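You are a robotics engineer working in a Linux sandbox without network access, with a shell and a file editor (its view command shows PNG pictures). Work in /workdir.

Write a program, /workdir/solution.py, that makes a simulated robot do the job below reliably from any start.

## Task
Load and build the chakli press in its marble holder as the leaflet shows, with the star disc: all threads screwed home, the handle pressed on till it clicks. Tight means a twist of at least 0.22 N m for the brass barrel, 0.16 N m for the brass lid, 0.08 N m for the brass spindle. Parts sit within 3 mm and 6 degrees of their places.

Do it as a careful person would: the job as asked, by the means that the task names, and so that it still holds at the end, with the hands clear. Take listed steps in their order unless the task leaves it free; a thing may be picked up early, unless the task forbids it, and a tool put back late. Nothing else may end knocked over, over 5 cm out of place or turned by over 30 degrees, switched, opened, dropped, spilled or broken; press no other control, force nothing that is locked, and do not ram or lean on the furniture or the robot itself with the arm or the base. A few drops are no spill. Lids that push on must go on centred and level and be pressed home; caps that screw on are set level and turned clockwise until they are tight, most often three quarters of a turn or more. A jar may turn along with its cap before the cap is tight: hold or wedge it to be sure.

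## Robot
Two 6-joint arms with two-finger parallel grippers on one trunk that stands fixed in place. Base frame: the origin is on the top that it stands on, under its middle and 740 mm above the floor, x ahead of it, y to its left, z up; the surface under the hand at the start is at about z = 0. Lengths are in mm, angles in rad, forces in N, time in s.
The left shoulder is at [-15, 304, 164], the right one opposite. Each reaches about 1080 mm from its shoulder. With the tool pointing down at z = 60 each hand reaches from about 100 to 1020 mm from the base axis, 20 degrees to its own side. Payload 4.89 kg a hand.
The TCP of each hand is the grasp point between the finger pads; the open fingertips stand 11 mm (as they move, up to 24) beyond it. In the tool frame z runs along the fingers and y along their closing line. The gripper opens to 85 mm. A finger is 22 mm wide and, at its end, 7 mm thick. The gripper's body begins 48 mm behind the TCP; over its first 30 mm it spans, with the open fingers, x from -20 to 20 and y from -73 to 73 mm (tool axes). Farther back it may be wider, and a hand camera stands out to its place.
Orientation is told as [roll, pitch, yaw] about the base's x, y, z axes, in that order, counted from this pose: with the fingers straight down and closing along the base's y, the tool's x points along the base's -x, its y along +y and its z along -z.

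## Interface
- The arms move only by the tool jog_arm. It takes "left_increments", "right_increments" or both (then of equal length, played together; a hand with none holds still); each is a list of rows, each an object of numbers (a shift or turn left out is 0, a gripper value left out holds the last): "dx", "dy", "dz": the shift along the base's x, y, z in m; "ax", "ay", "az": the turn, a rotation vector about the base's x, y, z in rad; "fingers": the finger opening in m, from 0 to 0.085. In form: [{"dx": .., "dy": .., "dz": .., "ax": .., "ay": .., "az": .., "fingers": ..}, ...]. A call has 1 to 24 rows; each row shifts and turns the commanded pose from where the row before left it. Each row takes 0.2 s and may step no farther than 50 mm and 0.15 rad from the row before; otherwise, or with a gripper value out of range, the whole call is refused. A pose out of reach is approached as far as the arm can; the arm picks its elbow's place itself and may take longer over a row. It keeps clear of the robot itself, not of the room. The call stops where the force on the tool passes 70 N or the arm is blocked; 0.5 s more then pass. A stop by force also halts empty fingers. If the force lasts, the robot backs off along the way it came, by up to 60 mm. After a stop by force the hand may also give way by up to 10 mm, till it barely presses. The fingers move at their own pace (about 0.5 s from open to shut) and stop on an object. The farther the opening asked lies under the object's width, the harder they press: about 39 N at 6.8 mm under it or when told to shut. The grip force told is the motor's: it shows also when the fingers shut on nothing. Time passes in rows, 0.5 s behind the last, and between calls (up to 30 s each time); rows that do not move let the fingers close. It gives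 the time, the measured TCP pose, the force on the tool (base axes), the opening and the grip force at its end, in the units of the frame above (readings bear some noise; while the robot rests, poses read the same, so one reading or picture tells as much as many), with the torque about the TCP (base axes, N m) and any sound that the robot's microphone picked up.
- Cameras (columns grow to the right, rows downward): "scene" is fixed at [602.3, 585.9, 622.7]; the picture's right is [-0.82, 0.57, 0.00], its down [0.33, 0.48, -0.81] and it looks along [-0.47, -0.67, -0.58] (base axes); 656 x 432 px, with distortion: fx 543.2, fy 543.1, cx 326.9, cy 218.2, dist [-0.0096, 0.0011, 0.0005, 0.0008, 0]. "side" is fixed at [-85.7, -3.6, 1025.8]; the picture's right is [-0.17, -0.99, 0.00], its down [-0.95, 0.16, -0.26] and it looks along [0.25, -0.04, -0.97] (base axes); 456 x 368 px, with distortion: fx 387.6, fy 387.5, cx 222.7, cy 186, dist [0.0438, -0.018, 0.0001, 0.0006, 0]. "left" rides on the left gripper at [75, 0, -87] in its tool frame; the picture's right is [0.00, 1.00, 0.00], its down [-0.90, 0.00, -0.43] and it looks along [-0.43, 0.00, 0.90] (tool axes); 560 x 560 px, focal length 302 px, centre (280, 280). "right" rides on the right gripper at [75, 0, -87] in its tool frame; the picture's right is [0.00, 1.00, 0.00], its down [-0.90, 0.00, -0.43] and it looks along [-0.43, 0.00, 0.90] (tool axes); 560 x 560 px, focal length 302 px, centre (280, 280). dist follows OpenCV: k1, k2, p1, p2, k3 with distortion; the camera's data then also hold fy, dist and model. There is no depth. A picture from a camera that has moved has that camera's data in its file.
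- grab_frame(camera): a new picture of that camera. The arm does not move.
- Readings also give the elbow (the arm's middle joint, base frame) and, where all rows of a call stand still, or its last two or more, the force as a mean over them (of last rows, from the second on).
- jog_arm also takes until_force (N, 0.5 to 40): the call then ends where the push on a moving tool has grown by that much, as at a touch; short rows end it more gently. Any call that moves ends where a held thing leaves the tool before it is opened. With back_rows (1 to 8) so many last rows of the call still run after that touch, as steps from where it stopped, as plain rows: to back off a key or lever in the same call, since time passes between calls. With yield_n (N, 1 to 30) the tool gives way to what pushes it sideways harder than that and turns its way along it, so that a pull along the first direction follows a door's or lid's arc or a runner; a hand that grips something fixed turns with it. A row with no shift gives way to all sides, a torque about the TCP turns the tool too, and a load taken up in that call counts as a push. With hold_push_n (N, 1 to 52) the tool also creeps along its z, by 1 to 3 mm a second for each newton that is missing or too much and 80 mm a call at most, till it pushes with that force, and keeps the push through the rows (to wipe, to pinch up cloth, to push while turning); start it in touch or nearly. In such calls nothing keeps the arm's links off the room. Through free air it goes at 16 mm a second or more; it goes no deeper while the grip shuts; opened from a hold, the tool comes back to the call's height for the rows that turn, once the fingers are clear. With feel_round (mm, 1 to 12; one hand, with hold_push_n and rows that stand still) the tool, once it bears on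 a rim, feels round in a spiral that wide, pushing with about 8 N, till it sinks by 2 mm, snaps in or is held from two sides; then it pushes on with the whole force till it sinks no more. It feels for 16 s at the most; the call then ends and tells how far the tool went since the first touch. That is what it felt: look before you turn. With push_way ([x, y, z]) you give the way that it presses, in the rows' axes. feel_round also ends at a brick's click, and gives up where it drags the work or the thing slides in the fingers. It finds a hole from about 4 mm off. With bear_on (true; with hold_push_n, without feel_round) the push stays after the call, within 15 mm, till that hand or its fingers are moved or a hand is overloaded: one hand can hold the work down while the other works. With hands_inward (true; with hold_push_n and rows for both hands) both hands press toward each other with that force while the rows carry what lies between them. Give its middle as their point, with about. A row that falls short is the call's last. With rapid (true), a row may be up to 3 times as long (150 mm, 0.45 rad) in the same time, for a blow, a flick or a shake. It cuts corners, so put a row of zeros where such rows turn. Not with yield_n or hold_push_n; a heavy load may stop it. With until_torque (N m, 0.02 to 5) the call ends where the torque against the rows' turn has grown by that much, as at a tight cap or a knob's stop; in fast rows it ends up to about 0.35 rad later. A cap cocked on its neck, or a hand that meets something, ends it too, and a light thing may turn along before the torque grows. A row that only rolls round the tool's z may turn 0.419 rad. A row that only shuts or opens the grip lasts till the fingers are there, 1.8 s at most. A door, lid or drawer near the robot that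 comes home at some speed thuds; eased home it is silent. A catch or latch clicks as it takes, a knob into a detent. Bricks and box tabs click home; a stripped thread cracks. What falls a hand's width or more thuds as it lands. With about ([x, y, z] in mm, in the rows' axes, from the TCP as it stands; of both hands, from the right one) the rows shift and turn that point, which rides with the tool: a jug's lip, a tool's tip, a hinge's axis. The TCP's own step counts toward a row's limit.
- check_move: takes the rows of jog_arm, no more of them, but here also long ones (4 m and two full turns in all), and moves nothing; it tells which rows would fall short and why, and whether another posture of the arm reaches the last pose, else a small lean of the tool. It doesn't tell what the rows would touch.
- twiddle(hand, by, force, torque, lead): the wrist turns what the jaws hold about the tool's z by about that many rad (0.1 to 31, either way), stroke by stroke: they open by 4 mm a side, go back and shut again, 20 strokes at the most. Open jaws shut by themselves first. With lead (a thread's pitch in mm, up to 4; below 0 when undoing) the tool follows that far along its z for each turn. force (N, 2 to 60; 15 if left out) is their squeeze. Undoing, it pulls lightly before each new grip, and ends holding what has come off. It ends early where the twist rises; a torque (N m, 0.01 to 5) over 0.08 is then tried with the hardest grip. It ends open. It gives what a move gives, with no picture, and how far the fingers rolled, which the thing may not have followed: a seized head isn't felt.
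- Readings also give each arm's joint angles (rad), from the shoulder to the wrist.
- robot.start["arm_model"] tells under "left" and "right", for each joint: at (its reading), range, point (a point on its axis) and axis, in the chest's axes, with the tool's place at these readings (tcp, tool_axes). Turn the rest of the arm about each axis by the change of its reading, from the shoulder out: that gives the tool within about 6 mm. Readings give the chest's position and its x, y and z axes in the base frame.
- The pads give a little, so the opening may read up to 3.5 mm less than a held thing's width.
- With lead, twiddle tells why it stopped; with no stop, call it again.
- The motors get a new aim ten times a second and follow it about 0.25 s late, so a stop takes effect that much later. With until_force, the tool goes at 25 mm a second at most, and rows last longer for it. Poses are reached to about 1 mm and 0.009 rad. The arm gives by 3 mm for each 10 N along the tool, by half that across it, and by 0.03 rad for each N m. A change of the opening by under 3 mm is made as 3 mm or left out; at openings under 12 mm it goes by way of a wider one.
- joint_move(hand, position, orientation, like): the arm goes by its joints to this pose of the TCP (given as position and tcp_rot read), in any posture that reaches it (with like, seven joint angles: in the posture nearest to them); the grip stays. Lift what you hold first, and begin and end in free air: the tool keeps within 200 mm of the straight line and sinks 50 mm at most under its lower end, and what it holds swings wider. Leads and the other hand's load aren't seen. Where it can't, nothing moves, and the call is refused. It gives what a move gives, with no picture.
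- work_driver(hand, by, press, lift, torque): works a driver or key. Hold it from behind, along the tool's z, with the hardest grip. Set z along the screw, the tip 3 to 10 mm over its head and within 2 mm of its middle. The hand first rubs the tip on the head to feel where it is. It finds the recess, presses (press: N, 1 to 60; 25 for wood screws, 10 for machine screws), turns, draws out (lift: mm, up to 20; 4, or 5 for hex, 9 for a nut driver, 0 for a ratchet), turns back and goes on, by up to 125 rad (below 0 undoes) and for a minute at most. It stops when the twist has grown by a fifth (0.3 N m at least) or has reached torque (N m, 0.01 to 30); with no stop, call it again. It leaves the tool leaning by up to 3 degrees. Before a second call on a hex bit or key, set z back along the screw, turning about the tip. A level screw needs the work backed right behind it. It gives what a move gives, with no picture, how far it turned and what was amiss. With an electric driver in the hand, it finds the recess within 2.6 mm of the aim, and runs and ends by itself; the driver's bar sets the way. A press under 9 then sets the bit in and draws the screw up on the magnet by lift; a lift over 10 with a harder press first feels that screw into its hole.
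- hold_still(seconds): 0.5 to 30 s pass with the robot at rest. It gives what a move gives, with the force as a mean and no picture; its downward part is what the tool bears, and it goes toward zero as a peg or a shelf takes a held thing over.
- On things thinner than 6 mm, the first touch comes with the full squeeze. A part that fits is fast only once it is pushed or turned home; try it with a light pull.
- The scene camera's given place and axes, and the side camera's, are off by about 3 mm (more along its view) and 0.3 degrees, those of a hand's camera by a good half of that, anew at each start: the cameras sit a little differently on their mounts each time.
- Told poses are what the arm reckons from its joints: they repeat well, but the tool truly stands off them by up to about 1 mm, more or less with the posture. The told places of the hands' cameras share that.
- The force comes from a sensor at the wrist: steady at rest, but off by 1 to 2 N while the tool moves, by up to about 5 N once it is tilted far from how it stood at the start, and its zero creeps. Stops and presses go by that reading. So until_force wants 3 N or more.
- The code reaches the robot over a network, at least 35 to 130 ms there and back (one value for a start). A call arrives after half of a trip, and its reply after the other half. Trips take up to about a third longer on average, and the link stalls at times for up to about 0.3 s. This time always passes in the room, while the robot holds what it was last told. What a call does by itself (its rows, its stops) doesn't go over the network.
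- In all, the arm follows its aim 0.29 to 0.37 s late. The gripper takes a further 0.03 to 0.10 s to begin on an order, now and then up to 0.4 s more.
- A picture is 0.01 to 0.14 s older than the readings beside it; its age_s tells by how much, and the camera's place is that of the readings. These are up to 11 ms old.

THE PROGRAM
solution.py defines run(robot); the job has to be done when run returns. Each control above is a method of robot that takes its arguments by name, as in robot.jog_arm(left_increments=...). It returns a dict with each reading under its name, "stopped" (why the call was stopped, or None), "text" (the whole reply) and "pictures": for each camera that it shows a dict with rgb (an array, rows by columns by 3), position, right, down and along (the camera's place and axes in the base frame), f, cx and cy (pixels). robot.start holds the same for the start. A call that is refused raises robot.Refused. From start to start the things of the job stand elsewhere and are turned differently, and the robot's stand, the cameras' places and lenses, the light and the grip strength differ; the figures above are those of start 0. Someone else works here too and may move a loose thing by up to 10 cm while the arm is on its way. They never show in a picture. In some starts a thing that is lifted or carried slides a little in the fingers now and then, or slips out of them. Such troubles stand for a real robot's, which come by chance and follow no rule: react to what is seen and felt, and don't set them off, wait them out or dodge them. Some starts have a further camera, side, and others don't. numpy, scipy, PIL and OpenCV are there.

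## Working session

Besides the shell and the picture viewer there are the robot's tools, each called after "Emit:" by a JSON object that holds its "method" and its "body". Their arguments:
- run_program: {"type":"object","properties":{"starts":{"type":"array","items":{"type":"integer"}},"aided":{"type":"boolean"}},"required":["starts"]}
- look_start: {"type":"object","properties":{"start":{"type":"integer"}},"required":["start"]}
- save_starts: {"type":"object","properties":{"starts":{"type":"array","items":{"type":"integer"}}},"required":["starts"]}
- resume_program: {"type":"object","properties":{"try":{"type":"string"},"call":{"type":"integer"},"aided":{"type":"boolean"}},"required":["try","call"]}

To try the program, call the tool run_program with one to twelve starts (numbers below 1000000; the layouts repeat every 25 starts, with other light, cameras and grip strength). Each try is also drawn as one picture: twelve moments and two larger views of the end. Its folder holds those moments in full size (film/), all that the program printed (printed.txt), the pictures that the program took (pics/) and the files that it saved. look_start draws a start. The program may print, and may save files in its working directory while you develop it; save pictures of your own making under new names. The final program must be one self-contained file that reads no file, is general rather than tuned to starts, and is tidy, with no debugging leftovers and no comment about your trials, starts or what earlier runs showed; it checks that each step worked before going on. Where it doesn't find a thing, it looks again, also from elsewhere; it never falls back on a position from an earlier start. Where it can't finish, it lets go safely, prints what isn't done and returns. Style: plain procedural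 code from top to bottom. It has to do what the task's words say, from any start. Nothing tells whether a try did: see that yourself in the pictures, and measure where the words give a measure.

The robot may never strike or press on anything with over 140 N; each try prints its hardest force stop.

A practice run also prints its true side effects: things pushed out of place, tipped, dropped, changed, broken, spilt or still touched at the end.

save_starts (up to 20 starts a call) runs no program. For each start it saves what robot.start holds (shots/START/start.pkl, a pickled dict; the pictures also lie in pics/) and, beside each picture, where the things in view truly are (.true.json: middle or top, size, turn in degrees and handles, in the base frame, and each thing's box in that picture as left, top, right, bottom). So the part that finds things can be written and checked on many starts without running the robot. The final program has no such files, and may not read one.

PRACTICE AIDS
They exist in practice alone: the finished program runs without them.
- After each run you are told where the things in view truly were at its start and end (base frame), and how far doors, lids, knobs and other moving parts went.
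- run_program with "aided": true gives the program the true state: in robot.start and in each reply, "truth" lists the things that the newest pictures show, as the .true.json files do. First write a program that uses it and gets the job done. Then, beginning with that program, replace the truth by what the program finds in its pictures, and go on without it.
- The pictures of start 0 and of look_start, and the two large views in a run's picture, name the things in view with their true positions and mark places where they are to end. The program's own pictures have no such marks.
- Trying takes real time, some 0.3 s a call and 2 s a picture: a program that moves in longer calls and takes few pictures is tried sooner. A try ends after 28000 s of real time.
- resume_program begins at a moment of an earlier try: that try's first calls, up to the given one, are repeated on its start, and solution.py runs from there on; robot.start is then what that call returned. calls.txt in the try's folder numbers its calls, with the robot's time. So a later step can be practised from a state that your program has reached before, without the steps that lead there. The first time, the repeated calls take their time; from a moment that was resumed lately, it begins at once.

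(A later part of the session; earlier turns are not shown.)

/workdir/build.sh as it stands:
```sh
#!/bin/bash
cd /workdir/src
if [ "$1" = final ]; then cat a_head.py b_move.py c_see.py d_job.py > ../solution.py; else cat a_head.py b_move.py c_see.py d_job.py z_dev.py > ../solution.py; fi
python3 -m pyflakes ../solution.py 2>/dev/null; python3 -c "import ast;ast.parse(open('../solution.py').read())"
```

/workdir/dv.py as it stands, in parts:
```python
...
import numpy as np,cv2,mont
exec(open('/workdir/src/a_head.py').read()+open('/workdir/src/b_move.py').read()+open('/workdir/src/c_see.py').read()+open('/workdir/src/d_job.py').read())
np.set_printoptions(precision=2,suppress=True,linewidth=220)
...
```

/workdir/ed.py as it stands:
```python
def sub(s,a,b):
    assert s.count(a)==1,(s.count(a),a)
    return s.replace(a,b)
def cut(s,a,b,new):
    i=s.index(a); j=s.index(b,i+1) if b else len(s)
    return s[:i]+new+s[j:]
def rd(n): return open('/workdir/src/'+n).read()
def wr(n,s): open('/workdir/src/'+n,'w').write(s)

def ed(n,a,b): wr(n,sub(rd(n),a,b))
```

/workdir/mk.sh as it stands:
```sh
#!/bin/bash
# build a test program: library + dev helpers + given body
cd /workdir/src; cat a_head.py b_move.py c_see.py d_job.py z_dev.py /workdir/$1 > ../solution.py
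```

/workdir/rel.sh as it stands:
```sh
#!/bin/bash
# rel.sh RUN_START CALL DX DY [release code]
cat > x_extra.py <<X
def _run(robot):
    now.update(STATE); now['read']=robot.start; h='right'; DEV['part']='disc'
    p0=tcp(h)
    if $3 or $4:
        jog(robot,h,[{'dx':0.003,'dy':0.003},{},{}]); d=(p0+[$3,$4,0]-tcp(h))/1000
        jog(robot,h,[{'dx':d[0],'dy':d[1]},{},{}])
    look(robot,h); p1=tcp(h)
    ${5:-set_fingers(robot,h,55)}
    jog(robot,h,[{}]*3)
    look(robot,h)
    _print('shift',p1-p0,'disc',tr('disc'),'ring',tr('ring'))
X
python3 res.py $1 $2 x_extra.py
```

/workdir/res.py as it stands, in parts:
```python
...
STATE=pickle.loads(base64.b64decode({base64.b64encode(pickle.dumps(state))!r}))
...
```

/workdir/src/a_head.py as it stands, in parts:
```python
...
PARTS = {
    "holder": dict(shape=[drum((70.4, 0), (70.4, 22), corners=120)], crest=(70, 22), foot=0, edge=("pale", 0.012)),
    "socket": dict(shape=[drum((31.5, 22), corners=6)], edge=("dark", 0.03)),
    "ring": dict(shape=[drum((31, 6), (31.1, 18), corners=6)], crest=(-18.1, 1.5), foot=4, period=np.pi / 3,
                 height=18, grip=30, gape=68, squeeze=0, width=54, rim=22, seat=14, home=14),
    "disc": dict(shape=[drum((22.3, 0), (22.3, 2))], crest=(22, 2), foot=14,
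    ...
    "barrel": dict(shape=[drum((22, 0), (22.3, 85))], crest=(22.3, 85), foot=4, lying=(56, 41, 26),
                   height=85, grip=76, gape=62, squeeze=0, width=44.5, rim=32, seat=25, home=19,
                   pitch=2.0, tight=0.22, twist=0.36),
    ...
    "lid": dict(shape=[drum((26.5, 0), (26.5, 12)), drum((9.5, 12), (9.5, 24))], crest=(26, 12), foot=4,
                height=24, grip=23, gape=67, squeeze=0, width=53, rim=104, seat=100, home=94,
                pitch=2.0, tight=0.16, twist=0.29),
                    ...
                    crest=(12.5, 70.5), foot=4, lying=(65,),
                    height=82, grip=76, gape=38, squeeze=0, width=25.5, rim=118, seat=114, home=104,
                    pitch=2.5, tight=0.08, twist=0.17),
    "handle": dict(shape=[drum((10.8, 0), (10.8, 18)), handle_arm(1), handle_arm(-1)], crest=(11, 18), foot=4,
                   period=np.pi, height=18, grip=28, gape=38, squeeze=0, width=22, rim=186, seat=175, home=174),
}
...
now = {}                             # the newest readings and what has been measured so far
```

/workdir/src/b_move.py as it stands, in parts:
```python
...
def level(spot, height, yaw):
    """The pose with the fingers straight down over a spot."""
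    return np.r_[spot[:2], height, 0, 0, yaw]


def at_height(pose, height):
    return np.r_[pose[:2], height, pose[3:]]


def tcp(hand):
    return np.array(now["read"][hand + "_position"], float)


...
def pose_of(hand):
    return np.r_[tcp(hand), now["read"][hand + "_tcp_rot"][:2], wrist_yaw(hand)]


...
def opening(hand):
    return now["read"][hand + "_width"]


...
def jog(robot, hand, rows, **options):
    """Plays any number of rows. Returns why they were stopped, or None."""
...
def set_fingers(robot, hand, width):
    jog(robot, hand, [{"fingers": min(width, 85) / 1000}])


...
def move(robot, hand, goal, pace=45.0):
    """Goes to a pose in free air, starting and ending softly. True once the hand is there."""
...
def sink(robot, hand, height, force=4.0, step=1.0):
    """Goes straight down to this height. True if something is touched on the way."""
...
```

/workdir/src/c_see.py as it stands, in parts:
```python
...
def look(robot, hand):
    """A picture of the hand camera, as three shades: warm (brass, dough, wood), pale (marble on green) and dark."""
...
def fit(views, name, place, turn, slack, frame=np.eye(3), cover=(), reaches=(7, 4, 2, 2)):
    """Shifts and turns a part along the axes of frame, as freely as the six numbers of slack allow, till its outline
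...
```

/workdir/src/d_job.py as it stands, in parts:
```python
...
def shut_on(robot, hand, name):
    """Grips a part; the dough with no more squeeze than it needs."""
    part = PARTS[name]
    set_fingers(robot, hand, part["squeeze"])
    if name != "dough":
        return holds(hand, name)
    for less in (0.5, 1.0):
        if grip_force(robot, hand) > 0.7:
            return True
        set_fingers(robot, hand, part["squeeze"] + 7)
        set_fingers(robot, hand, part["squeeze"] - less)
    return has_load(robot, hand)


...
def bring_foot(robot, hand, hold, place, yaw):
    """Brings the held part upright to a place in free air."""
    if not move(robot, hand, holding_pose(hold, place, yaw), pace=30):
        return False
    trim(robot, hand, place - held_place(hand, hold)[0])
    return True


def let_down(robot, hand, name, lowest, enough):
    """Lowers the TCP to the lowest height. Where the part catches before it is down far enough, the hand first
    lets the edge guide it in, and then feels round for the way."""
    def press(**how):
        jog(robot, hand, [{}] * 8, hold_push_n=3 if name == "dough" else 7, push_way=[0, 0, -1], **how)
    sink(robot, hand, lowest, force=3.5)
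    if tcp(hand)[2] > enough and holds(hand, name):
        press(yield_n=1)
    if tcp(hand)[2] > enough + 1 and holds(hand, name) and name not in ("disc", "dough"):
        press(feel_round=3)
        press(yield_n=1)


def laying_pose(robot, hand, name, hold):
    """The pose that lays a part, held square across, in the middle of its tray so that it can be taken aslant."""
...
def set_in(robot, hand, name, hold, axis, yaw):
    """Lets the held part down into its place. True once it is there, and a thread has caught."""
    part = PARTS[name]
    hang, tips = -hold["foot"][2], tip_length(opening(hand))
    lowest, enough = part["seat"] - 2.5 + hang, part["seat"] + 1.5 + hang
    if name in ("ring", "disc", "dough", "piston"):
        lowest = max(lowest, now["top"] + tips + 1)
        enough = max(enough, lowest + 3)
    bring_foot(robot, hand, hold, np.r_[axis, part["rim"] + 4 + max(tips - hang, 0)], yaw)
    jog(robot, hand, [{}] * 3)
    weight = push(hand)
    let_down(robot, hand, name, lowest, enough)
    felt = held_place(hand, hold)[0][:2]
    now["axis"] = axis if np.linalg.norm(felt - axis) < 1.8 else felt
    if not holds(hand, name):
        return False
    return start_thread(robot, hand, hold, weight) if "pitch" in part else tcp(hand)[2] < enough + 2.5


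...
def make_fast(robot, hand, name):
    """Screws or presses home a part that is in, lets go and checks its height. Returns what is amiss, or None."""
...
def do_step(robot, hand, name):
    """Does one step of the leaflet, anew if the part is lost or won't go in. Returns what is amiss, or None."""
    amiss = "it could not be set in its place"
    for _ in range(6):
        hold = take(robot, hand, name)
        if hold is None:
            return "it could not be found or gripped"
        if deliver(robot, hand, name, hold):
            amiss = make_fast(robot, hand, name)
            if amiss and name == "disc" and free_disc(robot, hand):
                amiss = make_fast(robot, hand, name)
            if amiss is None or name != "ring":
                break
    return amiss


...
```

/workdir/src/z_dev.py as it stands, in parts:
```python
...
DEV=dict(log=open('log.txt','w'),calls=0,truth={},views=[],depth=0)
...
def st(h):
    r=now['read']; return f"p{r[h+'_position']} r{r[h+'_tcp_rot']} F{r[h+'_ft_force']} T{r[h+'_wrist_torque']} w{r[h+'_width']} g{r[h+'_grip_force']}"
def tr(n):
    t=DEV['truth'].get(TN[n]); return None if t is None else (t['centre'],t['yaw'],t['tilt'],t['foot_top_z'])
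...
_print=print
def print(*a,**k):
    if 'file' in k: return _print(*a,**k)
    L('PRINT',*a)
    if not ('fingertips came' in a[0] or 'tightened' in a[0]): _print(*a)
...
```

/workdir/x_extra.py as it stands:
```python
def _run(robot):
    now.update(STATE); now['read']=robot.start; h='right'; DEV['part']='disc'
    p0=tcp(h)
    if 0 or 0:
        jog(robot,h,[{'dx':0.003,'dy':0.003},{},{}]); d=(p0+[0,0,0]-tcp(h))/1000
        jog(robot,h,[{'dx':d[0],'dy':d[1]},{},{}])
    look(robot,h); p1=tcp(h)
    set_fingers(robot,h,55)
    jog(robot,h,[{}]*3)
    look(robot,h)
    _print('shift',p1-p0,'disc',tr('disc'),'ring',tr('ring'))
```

Emit:
{"method": "resume_program", "body": {"try": "049_start109", "call": 81, "aided": true}}

```text
start 109: the program ran to its end; ended at 108 s after 4 calls; force stops 0; side effects: none; picture: runs/050_start109/film.png
truly, at the start (base frame, mm): marble holder middle [136.0, 11.0, 11.0], turned -92.0 degrees; brass ring middle [187.0, 266.0, 13.0], turned -89.0 degrees; star disc middle [78.0, 223.0, 15.0], turned -89.0 degrees; chilled dough log middle [197.0, -171.0, 32.0], turned -91.0 degrees; brass piston middle [120.0, -169.0, 16.0], turned -91.0 degrees; brass barrel middle [188.0, 179.0, 47.0], turned -89.0 degrees; brass lid middle [115.0, -259.0, 16.0], turned -91.0 degrees; brass spindle middle [195.0, -264.0, 45.0], turned -91.0 degrees; wooden handle middle [41.0, -215.0, 13.0], turned -91.0 degrees; press leaflet middle [400.0, 6.0, 133.0], turned -92.0 degrees
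truly, at the end (base frame, mm): marble holder middle [136.0, 11.0, 11.0], turned -92.0 degrees; brass ring middle [136.0, 11.0, 23.0], turned -92.0 degrees; star disc middle [136.0, 11.0, 18.0], turned -93.0 degrees; chilled dough log middle [197.0, -171.0, 32.0], turned -91.0 degrees; brass piston middle [120.0, -169.0, 16.0], turned -91.0 degrees; brass barrel middle [188.0, 179.0, 47.0], turned -89.0 degrees; brass lid middle [115.0, -259.0, 16.0], turned -91.0 degrees; brass spindle middle [195.0, -264.0, 45.0], turned -91.0 degrees; wooden handle middle [41.0, -215.0, 13.0], turned -91.0 degrees; ribbon disc middle [54.0, 168.0, 15.0], turned -89.0 degrees; disc tray middle [125.0, 224.0, 7.0], turned -89.0 degrees; spindle tray middle [121.0, -217.0, 13.0], turned -91.0 degrees; press leaflet middle [400.0, 6.0, 133.0], turned -92.0 degrees; sev disc middle [53.0, 278.0, 15.0], turned -89.0 degrees
shift [0. 0. 0.] disc ([136.0, 11.0, 18.0], -93.0, 0, [17.0, 19.0]) ring ([136.0, 11.0, 23.0], -92.0, 0, [14.0, 32.0])
```

```bash
cd /workdir && sed -i 's/    look(robot,h); p1=tcp(h)/    p1=tcp(h)/' rel.sh && ./rel.sh 049_start109 81 0 0
```

```text
(no output)
```

Emit:
{"method": "resume_program", "body": {"try": "049_start109", "call": 81, "aided": true}}

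```text
start 109: the program ran to its end; ended at 107 s after 3 calls; force stops 0; side effects: none; picture: runs/051_start109/film.png
truly, at the start (base frame, mm): marble holder middle [136.0, 11.0, 11.0], turned -92.0 degrees; brass ring middle [187.0, 266.0, 13.0], turned -89.0 degrees; star disc middle [78.0, 223.0, 15.0], turned -89.0 degrees; chilled dough log middle [197.0, -171.0, 32.0], turned -91.0 degrees; brass piston middle [120.0, -169.0, 16.0], turned -91.0 degrees; brass barrel middle [188.0, 179.0, 47.0], turned -89.0 degrees; brass lid middle [115.0, -259.0, 16.0], turned -91.0 degrees; brass spindle middle [195.0, -264.0, 45.0], turned -91.0 degrees; wooden handle middle [41.0, -215.0, 13.0], turned -91.0 degrees; press leaflet middle [400.0, 6.0, 133.0], turned -92.0 degrees
truly, at the end (base frame, mm): marble holder middle [136.0, 11.0, 11.0], turned -92.0 degrees; brass ring middle [136.0, 11.0, 23.0], turned -92.0 degrees; star disc middle [140.0, 11.0, 25.0], turned -90.0 degrees; chilled dough log middle [197.0, -171.0, 32.0], turned -91.0 degrees; brass piston middle [120.0, -169.0, 16.0], turned -91.0 degrees; brass barrel middle [188.0, 179.0, 47.0], turned -89.0 degrees; brass lid middle [115.0, -259.0, 16.0], turned -91.0 degrees; brass spindle middle [195.0, -264.0, 45.0], turned -91.0 degrees; wooden handle middle [41.0, -215.0, 13.0], turned -91.0 degrees; ribbon disc middle [54.0, 168.0, 15.0], turned -89.0 degrees; disc tray middle [125.0, 224.0, 7.0], turned -89.0 degrees; spindle tray middle [121.0, -217.0, 13.0], turned -91.0 degrees; press leaflet middle [400.0, 6.0, 133.0], turned -92.0 degrees; sev disc middle [53.0, 278.0, 15.0], turned -89.0 degrees
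shift [0. 0. 0.] disc ([140.0, 11.0, 25.0], -90.0, 25, [13.0, 36.0]) ring ([136.0, 11.0, 23.0], -92.0, 0, [14.0, 32.0])
```

```bash
cd /workdir && ./rel.sh 049_start109 81 -2.0 0
```

```text
(no output)
```

Emit:
{"method": "resume_program", "body": {"try": "049_start109", "call": 81, "aided": true}}

```text
start 109: the program ran to its end; ended at 110 s after 5 calls; force stops 0; side effects: none; picture: runs/052_start109/film.png
truly, at the start (base frame, mm): marble holder middle [136.0, 11.0, 11.0], turned -92.0 degrees; brass ring middle [187.0, 266.0, 13.0], turned -89.0 degrees; star disc middle [78.0, 223.0, 15.0], turned -89.0 degrees; chilled dough log middle [197.0, -171.0, 32.0], turned -91.0 degrees; brass piston middle [120.0, -169.0, 16.0], turned -91.0 degrees; brass barrel middle [188.0, 179.0, 47.0], turned -89.0 degrees; brass lid middle [115.0, -259.0, 16.0], turned -91.0 degrees; brass spindle middle [195.0, -264.0, 45.0], turned -91.0 degrees; wooden handle middle [41.0, -215.0, 13.0], turned -91.0 degrees; press leaflet middle [400.0, 6.0, 133.0], turned -92.0 degrees
truly, at the end (base frame, mm): marble holder middle [136.0, 11.0, 11.0], turned -92.0 degrees; brass ring middle [136.0, 11.0, 23.0], turned -92.0 degrees; star disc middle [139.0, 11.0, 24.0], turned -92.0 degrees; chilled dough log middle [197.0, -171.0, 32.0], turned -91.0 degrees; brass piston middle [120.0, -169.0, 16.0], turned -91.0 degrees; brass barrel middle [188.0, 179.0, 47.0], turned -89.0 degrees; brass lid middle [115.0, -259.0, 16.0], turned -91.0 degrees; brass spindle middle [195.0, -264.0, 45.0], turned -91.0 degrees; wooden handle middle [41.0, -215.0, 13.0], turned -91.0 degrees; ribbon disc middle [54.0, 168.0, 15.0], turned -89.0 degrees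; disc tray middle [125.0, 224.0, 7.0], turned -89.0 degrees; spindle tray middle [121.0, -217.0, 13.0], turned -91.0 degrees; press leaflet middle [400.0, 6.0, 133.0], turned -92.0 degrees; sev disc middle [53.0, 278.0, 15.0], turned -89.0 degrees
shift [-1.5  0.6 -0.4] disc ([139.0, 11.0, 24.0], -92.0, 17, [16.0, 31.0]) ring ([136.0, 11.0, 23.0], -92.0, 0, [14.0, 32.0])
```

```bash
cd /workdir && ./rel.sh 049_start109 81 -2.0 0 "look(robot,h); set_fingers(robot,h,42); _print(st(h),tr('disc')); look(robot,h); set_fingers(robot,h,45); _print(st(h),tr('disc')); look(robot,h);  set_fingers(robot,h,48); _print(st(h),tr('disc')); look(robot,h); set_fingers(robot,h,55)"
```

```text
(no output)
```

Emit:
{"method": "resume_program", "body": {"try": "049_start109", "call": 81, "aided": true}}

```text
start 109: the program ran to its end; ended at 115 s after 12 calls; force stops 0; side effects: none; picture: runs/053_start109/film.png
truly, at the start (base frame, mm): marble holder middle [136.0, 11.0, 11.0], turned -92.0 degrees; brass ring middle [187.0, 266.0, 13.0], turned -89.0 degrees; star disc middle [78.0, 223.0, 15.0], turned -89.0 degrees; chilled dough log middle [197.0, -171.0, 32.0], turned -91.0 degrees; brass piston middle [120.0, -169.0, 16.0], turned -91.0 degrees; brass barrel middle [188.0, 179.0, 47.0], turned -89.0 degrees; brass lid middle [115.0, -259.0, 16.0], turned -91.0 degrees; brass spindle middle [195.0, -264.0, 45.0], turned -91.0 degrees; wooden handle middle [41.0, -215.0, 13.0], turned -91.0 degrees; press leaflet middle [400.0, 6.0, 133.0], turned -92.0 degrees
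truly, at the end (base frame, mm): marble holder middle [136.0, 11.0, 11.0], turned -92.0 degrees; brass ring middle [136.0, 11.0, 23.0], turned -92.0 degrees; star disc middle [138.0, 12.0, 18.0], turned -91.0 degrees; chilled dough log middle [197.0, -171.0, 32.0], turned -91.0 degrees; brass piston middle [120.0, -169.0, 16.0], turned -91.0 degrees; brass barrel middle [188.0, 179.0, 47.0], turned -89.0 degrees; brass lid middle [115.0, -259.0, 16.0], turned -91.0 degrees; brass spindle middle [195.0, -264.0, 45.0], turned -91.0 degrees; wooden handle middle [41.0, -215.0, 13.0], turned -91.0 degrees; ribbon disc middle [54.0, 168.0, 15.0], turned -89.0 degrees; disc tray middle [125.0, 224.0, 7.0], turned -89.0 degrees; spindle tray middle [121.0, -217.0, 13.0], turned -91.0 degrees; press leaflet middle [400.0, 6.0, 133.0], turned -92.0 degrees; sev disc middle [53.0, 278.0, 15.0], turned -89.0 degrees
p[136.3, 11.5, 54.6] r[0.0, -0.002, 1.571] F[0.6, -0.1, 0.0] T[0.02, 0.08, -0.03] w43.9 g7.4 ([136.0, 12.0, 37.0], -89.0, 2, [35.0, 39.0])
p[136.3, 11.5, 54.5] r[0.0, -0.002, 1.571] F[0.8, -0.1, 0.4] T[0.0, 0.1, -0.02] w44.9 g0.1 ([138.0, 12.0, 18.0], -91.0, 0, [17.0, 19.0])
p[136.3, 11.5, 54.5] r[0.0, -0.002, 1.571] F[0.9, -0.2, 0.1] T[0.02, 0.11, -0.02] w48.8 g0.0 ([138.0, 12.0, 18.0], -91.0, 0, [17.0, 19.0])
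shift [-1.5  0.6 -0.4] disc ([138.0, 12.0, 18.0], -91.0, 0, [17.0, 19.0]) ring ([136.0, 11.0, 23.0], -92.0, 0, [14.0, 32.0])
```

```bash
cd /workdir && cat > x_extra.py <<'E'
def _run(robot):
    now.update(STATE); now['read']=robot.start; h='right'; DEV['part']='disc'; DEV['held']='disc'
    p0=tcp(h); out={}
    for k in range(32):
        var=[(55,),(42,45.5,55),(42,55),(45.5,55)][k%4]
        jog(robot,h,[{'dz':0.006},{}]); jog(robot,h,[{'dz':0.0}])
        p=tcp(h)
        for w in var: set_fingers(robot,h,w)
        set_fingers(robot,h,58)
        pl,t,s=fit([look(robot,h)],'disc',np.r_[p[:2],14],np.eye(3),[5,5,0,0,0,0])
        out.setdefault(var,[]).append((pl-p)[:2].round(1).tolist())
        if s<0.3 or tr('disc')[2]>3: _print('lost',k,tr('disc')); break
        d=(np.r_[p0]-tcp(h))/1000
        jog(robot,h,[{'dz':d[2]},{}]); set_fingers(robot,h,38)
    for v in out: _print(v,out[v])
E
python3 res.py 049_start109 71 x_extra.py
```

```text
(no output)
```

Emit:
{"method": "resume_program", "body": {"try": "049_start109", "call": 71, "aided": true}}

```text
start 109: the program ran to its end; ended at 350 s after 256 calls; force stops 0; side effects: press star is still touched; picture: runs/054_start109/film.png
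truly, at the start (base frame, mm): marble holder middle [136.0, 11.0, 11.0], turned -92.0 degrees; brass ring middle [187.0, 266.0, 13.0], turned -89.0 degrees; star disc middle [78.0, 223.0, 15.0], turned -89.0 degrees; chilled dough log middle [197.0, -171.0, 32.0], turned -91.0 degrees; brass piston middle [120.0, -169.0, 16.0], turned -91.0 degrees; brass barrel middle [188.0, 179.0, 47.0], turned -89.0 degrees; brass lid middle [115.0, -259.0, 16.0], turned -91.0 degrees; brass spindle middle [195.0, -264.0, 45.0], turned -91.0 degrees; wooden handle middle [41.0, -215.0, 13.0], turned -91.0 degrees; press leaflet middle [400.0, 6.0, 133.0], turned -92.0 degrees
truly, at the end (base frame, mm): marble holder middle [136.0, 11.0, 11.0], turned -92.0 degrees; brass ring middle [136.0, 11.0, 23.0], turned -92.0 degrees; star disc middle [79.0, 220.0, 15.0], turned -75.0 degrees; chilled dough log middle [197.0, -171.0, 32.0], turned -91.0 degrees; brass piston middle [120.0, -169.0, 16.0], turned -91.0 degrees; brass barrel middle [188.0, 179.0, 47.0], turned -89.0 degrees; brass lid middle [115.0, -259.0, 16.0], turned -91.0 degrees; brass spindle middle [195.0, -264.0, 45.0], turned -91.0 degrees; wooden handle middle [41.0, -215.0, 13.0], turned -91.0 degrees; disc tray middle [125.0, 224.0, 7.0], turned -89.0 degrees; ribbon disc middle [54.0, 168.0, 15.0], turned -89.0 degrees; sev disc middle [53.0, 278.0, 15.0], turned -89.0 degrees; napkin middle [265.0, 493.0, 20.0], its own corners [[274.0, 507.0, 1.0], [168.0, 437.0, 3.0], [165.0, 533.0, 8.0], [269.0, 468.0, 54.0]], 19% lying open; press leaflet middle [400.0, 6.0, 133.0], turned -92.0 degrees; spindle tray middle [121.0, -217.0, 13.0], turned -91.0 degrees
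(55,) [[2.2, 0.5], [2.5, 0.6], [2.4, 0.1], [2.3, -0.1], [0.4, -0.8], [0.6, -0.9], [-1.0, -1.6], [-0.6, -1.5]]
(42, 45.5, 55) [[-1.0, 0.4], [-1.1, 0.4], [-1.1, 0.0], [-0.9, -0.0], [0.4, -0.5], [0.7, -1.3], [2.0, -1.5], [2.2, -1.4]]
(42, 55) [[2.0, 0.8], [1.7, 0.6], [2.1, -0.1], [0.7, -0.3], [0.7, -0.8], [0.8, -1.3], [-0.9, -1.8], [-0.1, -1.6]]
(45.5, 55) [[-1.1, 0.7], [-1.2, 0.1], [-0.9, -0.0], [0.7, -0.4], [0.6, -1.0], [2.2, -1.5], [2.3, -1.4], [0.7, -1.7]]
```

```bash
cd /workdir && cat > x_extra.py <<'E'
def _run(robot):
    now.update(STATE); now['read']=robot.start; h='right'; DEV['part']='disc'; DEV['held']='disc'
    p0=tcp(h)
    def seen(z):
        p=tcp(h); pl,t,s=fit([look(robot,h)],'disc',np.r_[p[:2],z],np.eye(3),[5,5,0,0,0,0]); return round(float((pl-p)[0]),1)
    for k in range(16):
        lift=[6,6,0,0,6,0,6,12][k%8]
        if lift: jog(robot,h,[{'dz':lift/1000},{}])
        a=seen(14+tcp(h)[2]-p0[2]); ti=tr('disc')[2]; w=opening(h); g=now['read']['right_grip_force']
        set_fingers(robot,h,58)
        b=seen(14)
        _print(lift,'held',a,'tilt',ti,w,g,'landed',b)
        if tr('disc')[2]>3: break
        d=(np.r_[p0]-tcp(h))/1000
        if lift: jog(robot,h,[{'dz':d[2]},{}])
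        set_fingers(robot,h,38)
E
python3 res.py 049_start109 71 x_extra.py
```

```text
(no output)
```

Emit:
{"method": "resume_program", "body": {"try": "049_start109", "call": 71, "aided": true}}

```text
start 109: the program ran to its end; ended at 153 s after 84 calls; force stops 0; side effects: press star is still touched; picture: runs/055_start109/film.png
truly, at the start (base frame, mm): marble holder middle [136.0, 11.0, 11.0], turned -92.0 degrees; brass ring middle [187.0, 266.0, 13.0], turned -89.0 degrees; star disc middle [78.0, 223.0, 15.0], turned -89.0 degrees; chilled dough log middle [197.0, -171.0, 32.0], turned -91.0 degrees; brass piston middle [120.0, -169.0, 16.0], turned -91.0 degrees; brass barrel middle [188.0, 179.0, 47.0], turned -89.0 degrees; brass lid middle [115.0, -259.0, 16.0], turned -91.0 degrees; brass spindle middle [195.0, -264.0, 45.0], turned -91.0 degrees; wooden handle middle [41.0, -215.0, 13.0], turned -91.0 degrees; press leaflet middle [400.0, 6.0, 133.0], turned -92.0 degrees
truly, at the end (base frame, mm): marble holder middle [136.0, 11.0, 11.0], turned -92.0 degrees; brass ring middle [136.0, 11.0, 23.0], turned -92.0 degrees; star disc middle [79.0, 222.0, 15.0], turned -87.0 degrees; chilled dough log middle [197.0, -171.0, 32.0], turned -91.0 degrees; brass piston middle [120.0, -169.0, 16.0], turned -91.0 degrees; brass barrel middle [188.0, 179.0, 47.0], turned -89.0 degrees; brass lid middle [115.0, -259.0, 16.0], turned -91.0 degrees; brass spindle middle [195.0, -264.0, 45.0], turned -91.0 degrees; wooden handle middle [41.0, -215.0, 13.0], turned -91.0 degrees; disc tray middle [125.0, 224.0, 7.0], turned -89.0 degrees; ribbon disc middle [54.0, 168.0, 15.0], turned -89.0 degrees; sev disc middle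 [53.0, 278.0, 15.0], turned -89.0 degrees; napkin middle [265.0, 493.0, 20.0], its own corners [[274.0, 507.0, 1.0], [168.0, 437.0, 3.0], [165.0, 533.0, 8.0], [269.0, 468.0, 54.0]], 19% lying open; press leaflet middle [400.0, 6.0, 133.0], turned -92.0 degrees; spindle tray middle [121.0, -217.0, 13.0], turned -91.0 degrees
6 held 1.1 tilt 2 43.9 27.4 landed 2.5
6 held 0.4 tilt 1 43.9 30.5 landed 0.5
0 held 0.6 tilt 0 43.9 30.0 landed 0.7
0 held 0.6 tilt 0 43.9 26.4 landed 0.4
6 held 0.5 tilt 0 43.9 29.9 landed 0.5
0 held 0.4 tilt 0 43.9 26.6 landed 0.3
6 held 0.7 tilt 0 43.9 26.9 landed 0.6
12 held 0.6 tilt 0 43.9 27.2 landed 0.6
6 held 0.7 tilt 0 43.9 27.1 landed 0.5
6 held 0.5 tilt 0 43.9 27.2 landed 0.4
0 held 0.7 tilt 0 43.9 27.3 landed 0.7
0 held 0.8 tilt 0 43.9 26.8 landed 0.7
6 held 0.7 tilt 0 43.9 27.1 landed 0.5
0 held 0.5 tilt 0 43.9 27.3 landed 0.5
6 held 0.7 tilt 0 43.9 26.6 landed 0.6
12 held 0.5 tilt 0 43.9 27.0 landed 0.6
```

```bash
cd /workdir && cat > x_extra.py <<'E'
def _run(robot):
    now.update(STATE); now['read']=robot.start; h='right'; DEV['part']='disc'; DEV['held']='disc'
    p0=tcp(h); out={}
    def seen(z):
        p=tcp(h); pl,t,s=fit([look(robot,h)],'disc',np.r_[p[:2],z],np.eye(3),[5,5,0,0,0,0]); return round(float((pl-p)[0]),1)
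    set_fingers(robot,h,58)
    for k in range(24):
        var=[(38,),(45,38),(38,50,38),(43,50,38)][k%4]
        d=[1.3,-1.3,2.4,-2.4,1.3,-1.3][k//4]
        x=tcp(h)[0]+seen(14)-0.6
        goal=x+d
        if abs(goal-p0[0])>3: goal=x-d
        jog(robot,h,[{'dx':(goal-tcp(h)[0])/1000,'dz':(p0[2]-tcp(h)[2])/1000},{}])
        o=seen(14)
        for w in var: set_fingers(robot,h,w)
        jog(robot,h,[{'dz':0.006},{}])
        a=seen(14+tcp(h)[2]-p0[2]); ti=tr('disc')[2]
        set_fingers(robot,h,58)
        b=seen(14)
        out.setdefault(var,[]).append((round(o-0.6,1),ti,round(b-0.6,1)))
        if tr('disc')[2]>3: break
    for v in out: _print(v,out[v])
E
python3 res.py 049_start109 71 x_extra.py
```

```text
(no output)
```

Emit:
{"method": "resume_program", "body": {"try": "049_start109", "call": 71, "aided": true}}

```text
start 109: the program ran to its end; ended at 246 s after 223 calls; force stops 0; side effects: none; picture: runs/056_start109/film.png
truly, at the start (base frame, mm): marble holder middle [136.0, 11.0, 11.0], turned -92.0 degrees; brass ring middle [187.0, 266.0, 13.0], turned -89.0 degrees; star disc middle [78.0, 223.0, 15.0], turned -89.0 degrees; chilled dough log middle [197.0, -171.0, 32.0], turned -91.0 degrees; brass piston middle [120.0, -169.0, 16.0], turned -91.0 degrees; brass barrel middle [188.0, 179.0, 47.0], turned -89.0 degrees; brass lid middle [115.0, -259.0, 16.0], turned -91.0 degrees; brass spindle middle [195.0, -264.0, 45.0], turned -91.0 degrees; wooden handle middle [41.0, -215.0, 13.0], turned -91.0 degrees; press leaflet middle [400.0, 6.0, 133.0], turned -92.0 degrees
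truly, at the end (base frame, mm): marble holder middle [136.0, 11.0, 11.0], turned -92.0 degrees; brass ring middle [136.0, 11.0, 23.0], turned -92.0 degrees; star disc middle [76.0, 222.0, 15.0], turned -75.0 degrees; chilled dough log middle [197.0, -171.0, 32.0], turned -91.0 degrees; brass piston middle [120.0, -169.0, 16.0], turned -91.0 degrees; brass barrel middle [188.0, 179.0, 47.0], turned -89.0 degrees; brass lid middle [115.0, -259.0, 16.0], turned -91.0 degrees; brass spindle middle [195.0, -264.0, 45.0], turned -91.0 degrees; wooden handle middle [41.0, -215.0, 13.0], turned -91.0 degrees; disc tray middle [125.0, 224.0, 7.0], turned -89.0 degrees; sev disc middle [53.0, 278.0, 15.0], turned -89.0 degrees; ribbon disc middle [54.0, 168.0, 15.0], turned -89.0 degrees; napkin middle [265.0, 493.0, 20.0], its own corners [[274.0, 507.0, 1.0], [168.0, 437.0, 3.0], [165.0, 533.0, 8.0], [269.0, 468.0, 54.0]], 19% lying open; press leaflet middle [400.0, 6.0, 133.0], turned -92.0 degrees; spindle tray middle [121.0, -217.0, 13.0], turned -91.0 degrees
(38,) [(-0.8, 2, 1.4), (1.8, 1, -2.0), (-1.9, 1, 1.2), (2.5, 1, 0.0), (-1.3, 2, 1.3), (0.9, 1, -2.0)]
(45, 38) [(1.8, 0, -0.1), (2.1, 0, 0.0), (2.4, 0, -0.3), (-2.9, 0, -0.2), (1.6, 0, -1.5), (1.6, 1, -1.8)]
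(38, 50, 38) [(-1.9, 1, -0.1), (-2.4, 0, 0.0), (-2.1, 0, 0.1), (2.7, 1, 0.8), (-1.8, 0, 0.0), (-1.0, 1, 0.3)]
(43, 50, 38) [(1.9, 0, 1.5), (1.1, 0, -0.1), (1.6, 1, 1.6), (-1.9, 0, -0.4), (-1.2, 0, -0.2), (1.2, 0, -0.2)]
```

```bash
cd /workdir && sed -i 's/var=\[(38,),(45,38),(38,50,38),(43,50,38)\]\[k%4\]/var=[(38,50,38),(45,38,50,38),(38,50,38,50,38)][k%3]/; s/d=\[1.3,-1.3,2.4,-2.4,1.3,-1.3\]\[k\/\/4\]/d=[1.3,-1.3,2.4,-2.4,1.3,-1.3,1.3,-1.3,1.8,-1.8][k\/\/3]/; s/range(24)/range(30)/' x_extra.py && sed -i "s/    set_fingers(robot,h,58)\n    for k/X/" x_extra.py && python3 - <<'E'
s=open('/workdir/x_extra.py').read()
s=s.replace("    set_fingers(robot,h,58)\n    for k","    bias=seen(14); set_fingers(robot,h,50); set_fingers(robot,h,38); bias=seen(14); _print('bias',bias); set_fingers(robot,h,58)\n    for k").replace('-0.6','-bias')
open('/workdir/x_extra.py','w').write(s)
E
python3 res.py 049_start110 71 x_extra.py
```

```text
(no output)
```

Emit:
{"method": "resume_program", "body": {"try": "049_start110", "call": 71, "aided": true}}

```text
start 110: the program ran to its end; ended at 376 s after 335 calls; force stops 0; side effects: none; picture: runs/057_start110/film.png
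truly, at the start (base frame, mm): marble holder middle [182.0, 9.0, 11.0], turned -70.0 degrees; brass ring middle [229.0, 273.0, 13.0], turned -86.0 degrees; star disc middle [123.0, 224.0, 15.0], turned -86.0 degrees; chilled dough log middle [264.0, -173.0, 32.0], turned -90.0 degrees; brass piston middle [187.0, -173.0, 16.0], turned -90.0 degrees; brass barrel middle [235.0, 186.0, 47.0], turned -86.0 degrees; brass lid middle [184.0, -263.0, 16.0], turned -90.0 degrees; brass spindle middle [264.0, -266.0, 45.0], turned -90.0 degrees; wooden handle middle [109.0, -222.0, 13.0], turned -90.0 degrees; press leaflet middle [458.0, 7.0, 133.0], turned -87.0 degrees; spindle tray middle [189.0, -221.0, 13.0], turned -90.0 degrees
truly, at the end (base frame, mm): marble holder middle [182.0, 9.0, 11.0], turned -70.0 degrees; brass ring middle [182.0, 9.0, 23.0], turned -70.0 degrees; star disc middle [125.0, 223.0, 15.0], turned -76.0 degrees; chilled dough log middle [264.0, -173.0, 32.0], turned -90.0 degrees; brass piston middle [187.0, -173.0, 16.0], turned -90.0 degrees; brass barrel middle [235.0, 186.0, 47.0], turned -86.0 degrees; brass lid middle [184.0, -263.0, 16.0], turned -90.0 degrees; brass spindle middle [264.0, -266.0, 45.0], turned -90.0 degrees; wooden handle middle [109.0, -222.0, 13.0], turned -90.0 degrees; disc tray middle [170.0, 227.0, 7.0], turned -86.0 degrees; ribbon disc middle [102.0, 168.0, 15.0], turned -86.0 degrees; sev disc middle [95.0, 278.0, 15.0], turned -86.0 degrees; napkin middle [315.0, 493.0, 20.0], its own corners [[324.0, 507.0, 1.0], [218.0, 437.0, 3.0], [215.0, 533.0, 8.0], [319.0, 468.0, 54.0]], 19% lying open; press leaflet middle [458.0, 7.0, 133.0], turned -87.0 degrees
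bias 0.5
(38, 50, 38) [(-1.1, 0, -0.6), (1.3, 0, 0.6), (-2.1, 1, 0.4), (3.3, 1, 0.6), (-0.9, 0, 0.6), (1.1, 1, 0.1), (-2.4, 1, 0.4), (1.2, 0, 0.7), (-2.1, 1, 0.1), (1.9, 0, -1.1)]
(45, 38, 50, 38) [(-1.3, 0, 0.2), (1.5, 0, -1.0), (2.0, 0, 0.4), (-2.3, 0, 0.8), (-2.4, 0, 0.8), (1.2, 0, 0.7), (-1.0, 0, -1.4), (0.8, 1, 0.6), (1.8, 0, 0.8), (1.9, 0, 0.3)]
(38, 50, 38, 50, 38) [(1.8, 0, 0.3), (-1.7, 0, 0.2), (1.8, 0, 1.6), (2.1, 0, -1.2), (1.4, 0, 0.8), (1.6, 0, 0.3), (-1.2, 0, 0.4), (1.1, 1, 0.4), (-1.9, 0, 0.6), (-1.9, 0, 0.4)]
```

```bash
cd /workdir && python3 - <<'E'
from ed import *
ed('src/d_job.py','''    """Grips a part; the dough with no more squeeze than it needs."""
    part = PARTS[name]
    set_fingers(robot, hand, part["squeeze"])
''','''    """Grips a part; the dough with no more squeeze than it needs, and the disc twice, so that it sits level."""
    part = PARTS[name]
    set_fingers(robot, hand, part["squeeze"])
    if name == "disc":
        set_fingers(robot, hand, part["width"] + 6)
        set_fingers(robot, hand, part["squeeze"])
''')
ed('src/d_job.py','''    """Lowers the TCP to the lowest height. Where the part catches before it is down far enough, the hand first
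    lets the edge guide it in, and then feels round for the way."""''','''    """Lowers the TCP to the lowest height at which the fingers are free to open. Where the part catches before it
    is down far enough, the hand first lets the edge guide it in, and then feels round for the way."""''')
ed('src/d_job.py','''        press(feel_round=3)
        press(yield_n=1)
''','''        press(feel_round=3)
        press(yield_n=1)
    if tcp(hand)[2] < lowest - 1:
        move(robot, hand, at_height(pose_of(hand), lowest))
''')
E
cat > x_extra.py <<'E'
def _run(robot):
    now.update(STATE); now['read']=robot.start; h='left'; DEV['part']='piston'; DEV['held']='piston'; now['axis']=np.array([180.32,1.01])
    let_down(robot,h,'piston',129.1,132.1); _print(st(h)); _print(make_fast(robot,h,'piston'))
E
cp -r runs/049_start111/views.pkl /tmp/v.pkl; python3 res.py 049_start111 228 x_extra.py || python3 res.py 049_start111 223 x_extra.py; sed -n 224,232p runs/049_start111/calls.txt
```

```text
224 320.4 s grab_frame
225 322.0 s jog_arm
226 322.0 s grab_frame
227 322.9 s jog_arm
228 324.1 s jog_arm
229 326.5 s jog_arm
230 328.7 s jog_arm
231 329.8 s jog_arm
232 330.9 s jog_armTraceback (most recent call last):
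  File "<stdin>", line 2, in <module>
  File "/workdir/ed.py", line 10, in ed
    def ed(n,a,b): wr(n,sub(rd(n),a,b))
                            ~~^^^
  File "/workdir/ed.py", line 7, in rd
    def rd(n): return open('/workdir/src/'+n).read()
                      ~~~~^^^^^^^^^^^^^^^^^^^
FileNotFoundError: [Errno 2] No such file or directory: '/workdir/src/src/d_job.py'
Traceback (most recent call last):
  File "/workdir/res.py", line 4, in <module>
    v=[v for v in V if v['call']<=call][-1]; nxt=[v for v in V if v['call']>call][0]
                                                 ~~~~~~~~~~~~~~~~~~~~~~~~~~~~~~~~^^^
IndexError: list index out of range
```

Emit:
{"method": "resume_program", "body": {"try": "049_start111", "call": 228, "aided": true}}

```text
start 111: the program ran to its end; ended at 336 s after 7 calls; force stops 0; side effects: none; picture: runs/058_start111/film.png
truly, at the start (base frame, mm): marble holder middle [179.0, 2.0, 11.0], turned -109.0 degrees; brass ring middle [220.0, 281.0, 13.0], turned -89.0 degrees; star disc middle [112.0, 237.0, 15.0], turned -89.0 degrees; chilled dough log middle [263.0, -174.0, 32.0], turned -94.0 degrees; brass piston middle [186.0, -169.0, 16.0], turned -94.0 degrees; brass barrel middle [222.0, 194.0, 47.0], turned -89.0 degrees; brass lid middle [176.0, -258.0, 16.0], turned -94.0 degrees; brass spindle middle [256.0, -267.0, 45.0], turned -94.0 degrees; wooden handle middle [105.0, -211.0, 13.0], turned -94.0 degrees; press leaflet middle [481.0, -17.0, 133.0], turned -94.0 degrees; spindle tray middle [184.0, -217.0, 13.0], turned -94.0 degrees
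truly, at the end (base frame, mm): marble holder middle [179.0, 2.0, 11.0], turned -109.0 degrees; brass ring middle [179.0, 2.0, 23.0], turned -112.0 degrees; star disc middle [179.0, 0.0, 18.0], turned -86.0 degrees; chilled dough log middle [180.0, 1.0, 47.0], turned -96.0 degrees; brass piston middle [179.0, 2.0, 87.0], turned -99.0 degrees; brass barrel middle [179.0, 2.0, 61.0], turned -99.0 degrees; brass lid middle [176.0, -258.0, 16.0], turned -94.0 degrees; brass spindle middle [256.0, -267.0, 45.0], turned -94.0 degrees; wooden handle middle [105.0, -211.0, 13.0], turned -94.0 degrees; ribbon disc middle [88.0, 181.0, 15.0], turned -89.0 degrees; spindle tray middle [184.0, -217.0, 13.0], turned -94.0 degrees; disc tray middle [159.0, 238.0, 7.0], turned -89.0 degrees; press leaflet middle [481.0, -17.0, 133.0], turned -94.0 degrees; sev disc middle [86.0, 291.0, 15.0], turned -89.0 degrees
p[179.5, 1.3, 126.0] r[0.007, 0.0, -1.565] F[0.0, 0.1, -1.5] T[-0.02, 0.01, 0.05] w15.9 g37.7
None
```

```bash
cd /workdir && python3 - <<'E'
from ed import *
ed('d_job.py','''    """Grips a part; the dough with no more squeeze than it needs."""
    part = PARTS[name]
    set_fingers(robot, hand, part["squeeze"])
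''','''    """Grips a part; the dough with no more squeeze than it needs, and the disc twice, so that it sits level."""
    part = PARTS[name]
    set_fingers(robot, hand, part["squeeze"])
    if name == "disc":
        set_fingers(robot, hand, part["width"] + 6)
        set_fingers(robot, hand, part["squeeze"])
''')
ed('d_job.py','''    """Lowers the TCP to the lowest height. Where the part catches before it is down far enough, the hand first
    lets the edge guide it in, and then feels round for the way."""''','''    """Lowers the TCP to the lowest height at which the fingers are free to open. Where the part catches before it
    is down far enough, the hand first lets the edge guide it in, and then feels round for the way."""''')
ed('d_job.py','''        press(feel_round=3)
        press(yield_n=1)
''','''        press(feel_round=3)
        press(yield_n=1)
    if tcp(hand)[2] < lowest - 1:
        move(robot, hand, at_height(pose_of(hand), lowest))
''')
E
cat > x_extra.py <<'E'
def _run(robot):
    now.update(STATE); now['read']=robot.start; h='left'; DEV['part']='piston'; DEV['held']='piston'; now['axis']=np.array([180.32,1.01])
    sink(robot,h,129.1,force=3.5)
    for _ in range(2): jog(robot, h, [{}] * 8, hold_push_n=7, push_way=[0, 0, -1], yield_n=1); _print(st(h))
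    let_down(robot,h,'piston',129.1,132.1); _print(st(h)); _print(make_fast(robot,h,'piston'))
E
python3 res.py 049_start111 223 x_extra.py
# how deep have pressed parts gone before, relative to 'lowest'?
grep -h -B1 -A3 "sink True" runs/0[34]*/log.txt | grep -A1 "sink True" | sed -E 's/ r\[[^]]*\]//; s/ +/ /g' | awk '/sink True/{low=$5;next} /jog 8 \{\}/{gsub(/[\]]/,"",$7); print low, $7, $7-low}' | sort -n | awk '$3<-0.5'
```

```text
129.1 121.4 -7.7
129.1 121.6 -7.5
129.1 121.6 -7.5
129.1 122.3 -6.8
129.1 123.9 -5.2
129.1 124.7 -4.4
129.1 124.9 -4.2
129.1 125.4 -3.7
129.1 126.0 -3.1
129.1 128.4 -0.7
```

Emit:
{"method": "resume_program", "body": {"try": "049_start111", "call": 228, "aided": true}}

```text
start 111: the program ran to its end; ended at 340 s after 10 calls; force stops 0; side effects: none; picture: runs/059_start111/film.png
truly, at the start (base frame, mm): marble holder middle [179.0, 2.0, 11.0], turned -109.0 degrees; brass ring middle [220.0, 281.0, 13.0], turned -89.0 degrees; star disc middle [112.0, 237.0, 15.0], turned -89.0 degrees; chilled dough log middle [263.0, -174.0, 32.0], turned -94.0 degrees; brass piston middle [186.0, -169.0, 16.0], turned -94.0 degrees; brass barrel middle [222.0, 194.0, 47.0], turned -89.0 degrees; brass lid middle [176.0, -258.0, 16.0], turned -94.0 degrees; brass spindle middle [256.0, -267.0, 45.0], turned -94.0 degrees; wooden handle middle [105.0, -211.0, 13.0], turned -94.0 degrees; press leaflet middle [481.0, -17.0, 133.0], turned -94.0 degrees; spindle tray middle [184.0, -217.0, 13.0], turned -94.0 degrees
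truly, at the end (base frame, mm): marble holder middle [179.0, 2.0, 11.0], turned -109.0 degrees; brass ring middle [179.0, 2.0, 23.0], turned -111.0 degrees; chilled dough log middle [180.0, 1.0, 47.0], turned -96.0 degrees; brass piston middle [180.0, 1.0, 87.0], turned -96.0 degrees; brass barrel middle [179.0, 2.0, 61.0], turned -99.0 degrees; brass lid middle [176.0, -258.0, 16.0], turned -94.0 degrees; brass spindle middle [256.0, -267.0, 45.0], turned -94.0 degrees; wooden handle middle [105.0, -211.0, 13.0], turned -94.0 degrees; ribbon disc middle [88.0, 181.0, 15.0], turned -89.0 degrees; spindle tray middle [184.0, -217.0, 13.0], turned -94.0 degrees; disc tray middle [159.0, 238.0, 7.0], turned -89.0 degrees; press leaflet middle [481.0, -17.0, 133.0], turned -94.0 degrees; sev disc middle [86.0, 291.0, 15.0], turned -89.0 degrees
p[179.5, 1.3, 126.0] r[0.007, 0.0, -1.565] F[0.0, 0.1, -1.5] T[-0.02, 0.01, 0.05] w15.9 g37.7
p[179.2, 0.9, 121.1] r[0.01, -0.004, -1.564] F[-0.1, 1.4, 6.3] T[0.0, -0.1, 0.04] w15.9 g38.2
p[178.9, 0.7, 129.4] r[0.01, -0.002, -1.564] F[0.3, 0.0, -1.7] T[0.02, 0.04, 0.0] w15.9 g38.0
None
```

```bash
cd /workdir && grep "MOVED" runs/0{31,34,37,38,40,49}_*/log.txt | grep -vE "chai glass|star disc" | sed -E 's/runs\///; s/\/log.txt//; s/\.0//g' | awk '{k=$1; sub(/:.*/,"",k); if(c[k]++<3) print}' | cut -c1-150 | head -50
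```

```text
031_start27:[46]  !!MOVED marble holder [173, 17, 11] -101 -> [169, 14, 11] -98 0 [0, 22]
031_start27:[112] !!MOVED brass ring [169, 14, 23] -96 -> [171, 13, 46] -97 1 [36, 55]
031_start27:[113] !!MOVED brass ring [171, 13, 46] -97 -> [171, 14, 50] -97 1 [40, 59]
031_start29:[54]  !!MOVED marble holder [150, -6, 11] -91 -> [151, -12, 11] -90 0 [0, 22]
034_start44:[429]   !!MOVED wooden handle [101, -226, 13] -94 -> [158, -238, 13] -101 0 [4, 22]
034_start47:[118]  !!MOVED brass ring [147, 27, 25] -107 -> [147, 27, 23] -107 0 [14, 32]
037_start54:[220]   !!MOVED press leaflet [411, 31, 133] -86 -> [435, 32, 133] -91 0 [0, 265]
037_start54:[222]   !!MOVED press leaflet [435, 32, 133] -91 -> [443, 31, 133] -92 0 [0, 265]
037_start54:[223]   !!MOVED press leaflet [443, 31, 133] -92 -> [447, 30, 133] -93 0 [0, 265]
037_start57:[446]   !!MOVED press leaflet [406, 23, 133] -93 -> [413, 22, 133] -95 0 [0, 265]
037_start57:[447]   !!MOVED marble holder [146, 2, 11] -90 -> [142, 2, 11] -88 0 [0, 22]
037_start57:[447]   !!MOVED brass ring [145, 2, 24] -90 -> [141, 2, 26] -88 7 [14, 38]
038_start61:[159]   !!MOVED chilled dough log [263, -174, 32] -94 -> [263, -176, 29] -94 2 [0, 58]
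038_start62:[521]  !!MOVED wooden handle [45, -242, 13] -87 -> [41, -251, 13] -86 0 [4, 22]
038_start62:[521]  !!MOVED spindle tray [124, -237, 13] -87 -> [122, -242, 13] -86 0 [0, 26]
040_start72:[415]   !!MOVED wooden handle [57, -209, 13] -98 -> [127, -238, 13] -102 0 [4, 22]
040_start72:[416]   !!MOVED wooden handle [127, -238, 13] -102 -> [134, -241, 13] -101 0 [4, 22]
040_start76:[49]  !!MOVED marble holder [189, -9, 11] -58 -> [187, -12, 11] -58 0 [0, 22]
049_start111:[232] !!MOVED brass ring [179, 2, 23] -112 -> [181, -1, 28] -112 10 [12, 43]
049_start111:[232] !!MOVED chilled dough log [180, 1, 47] -96 -> [178, 2, 51] -96 10 [19, 84]
049_start111:[232] !!MOVED brass barrel [179, 2, 61] -99 -> [177, 5, 65] -99 10 [18, 113]
049_start119:[93]   !!MOVED marble holder [200, -11, 11] -129 -> [182, -17, 11] -129 0 [0, 22]
```

```bash
cd /workdir && cat > x.py <<'E'
import glob,re
for d in sorted(glob.glob('runs/0*_start*')):
    if int(d[5:8]) not in (29,31,34,40,49): continue
    ev=[];part=None;last=None
    for l in open(d+'/log.txt'):
        m=re.search(r'===== (\w+)',l)
        if m: part=m[1]
        if re.search(r'\] +take \w+ \(',l): ev.append([part,'']); 
        if 'left the tool' in l and ev:
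            z=re.search(r'p\[[^,]*,[^,]*, ([\d.]+)',l)[1]; ev[-1][1]+=f'OUT@{z} '
        m=re.search(r'follow_slide \w+ +(?:NOTE slide )?\w+ foot0 \[([^\]]*)\].*TRUE \(\(\[([^\]]*)\]',l)
        if m and ev:
            s=float(m[2].split(',')[2])-float(m[1].split()[2])
            if -30<s<-1.7 and 'slid' not in ev[-1][1]: ev[-1][1]+=f'slid{s:.0f} '
    if any(e[1] for e in ev): print(d[5:],len(ev),[f'{a}:{b.strip()}' for a,b in ev if b])
E
python3 x.py
```

```text
029_start5 9 ['ring:OUT@111.9']
031_start26 9 ['piston:OUT@104.6']
031_start29 9 ['lid:OUT@130.2']
031_start33 9 ['ring:OUT@140.9']
031_start36 9 ['barrel:OUT@134.6']
034_start41 10 ['ring:OUT@108.5', 'piston:OUT@115.5']
034_start44 11 ['disc:OUT@98.8', 'handle:OUT@136.3', 'handle:OUT@152.5']
034_start46 9 ['handle:OUT@146.8']
034_start48 10 ['disc:OUT@134.2', 'piston:OUT@149.9']
034_start50 3 ['barrel:OUT@134.9']
040_start66 9 ['lid:OUT@115.1']
040_start73 9 ['dough:OUT@185.8']
049_start110 10 ['spindle:OUT@159.7', 'handle:OUT@142.0']
049_start115 10 ['ring:OUT@116.7', 'piston:OUT@105.5']
049_start117 9 ['spindle:OUT@154.0']
049_start119 12 ['ring:OUT@140.4', 'ring:OUT@101.1', 'ring:OUT@57.2 OUT@102.2', 'ring:OUT@124.9']
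```

```bash
cd /workdir && python3 - <<'E'
from ed import *
ed('a_head.py','gape=68, squeeze=0, width=54','gape=68, squeeze=45, width=54')
ed('a_head.py','gape=62, squeeze=0, width=44.5','gape=62, squeeze=35, width=44.5')
ed('a_head.py','gape=67, squeeze=0, width=53','gape=67, squeeze=44, width=53')
ed('a_head.py','gape=38, squeeze=0, width=25.5','gape=38, squeeze=16, width=25.5')
ed('a_head.py','gape=38, squeeze=0, width=22','gape=38, squeeze=13, width=22')
ed('d_job.py','''    bring_foot(robot, hand, hold, np.r_[axis, part["rim"] + 4 + max(tips - hang, 0)], yaw)
''','''    if not bring_foot(robot, hand, hold, np.r_[axis, part["rim"] + 4 + max(tips - hang, 0)], yaw):
        return False
''')
ed('d_job.py','''    for _ in range(6):
        hold = take''','''    for _ in range(8):
        hold = take''')
E
./build.sh; awk 'length>120' src/[a-d]*.py
```

```text
(no output)
```

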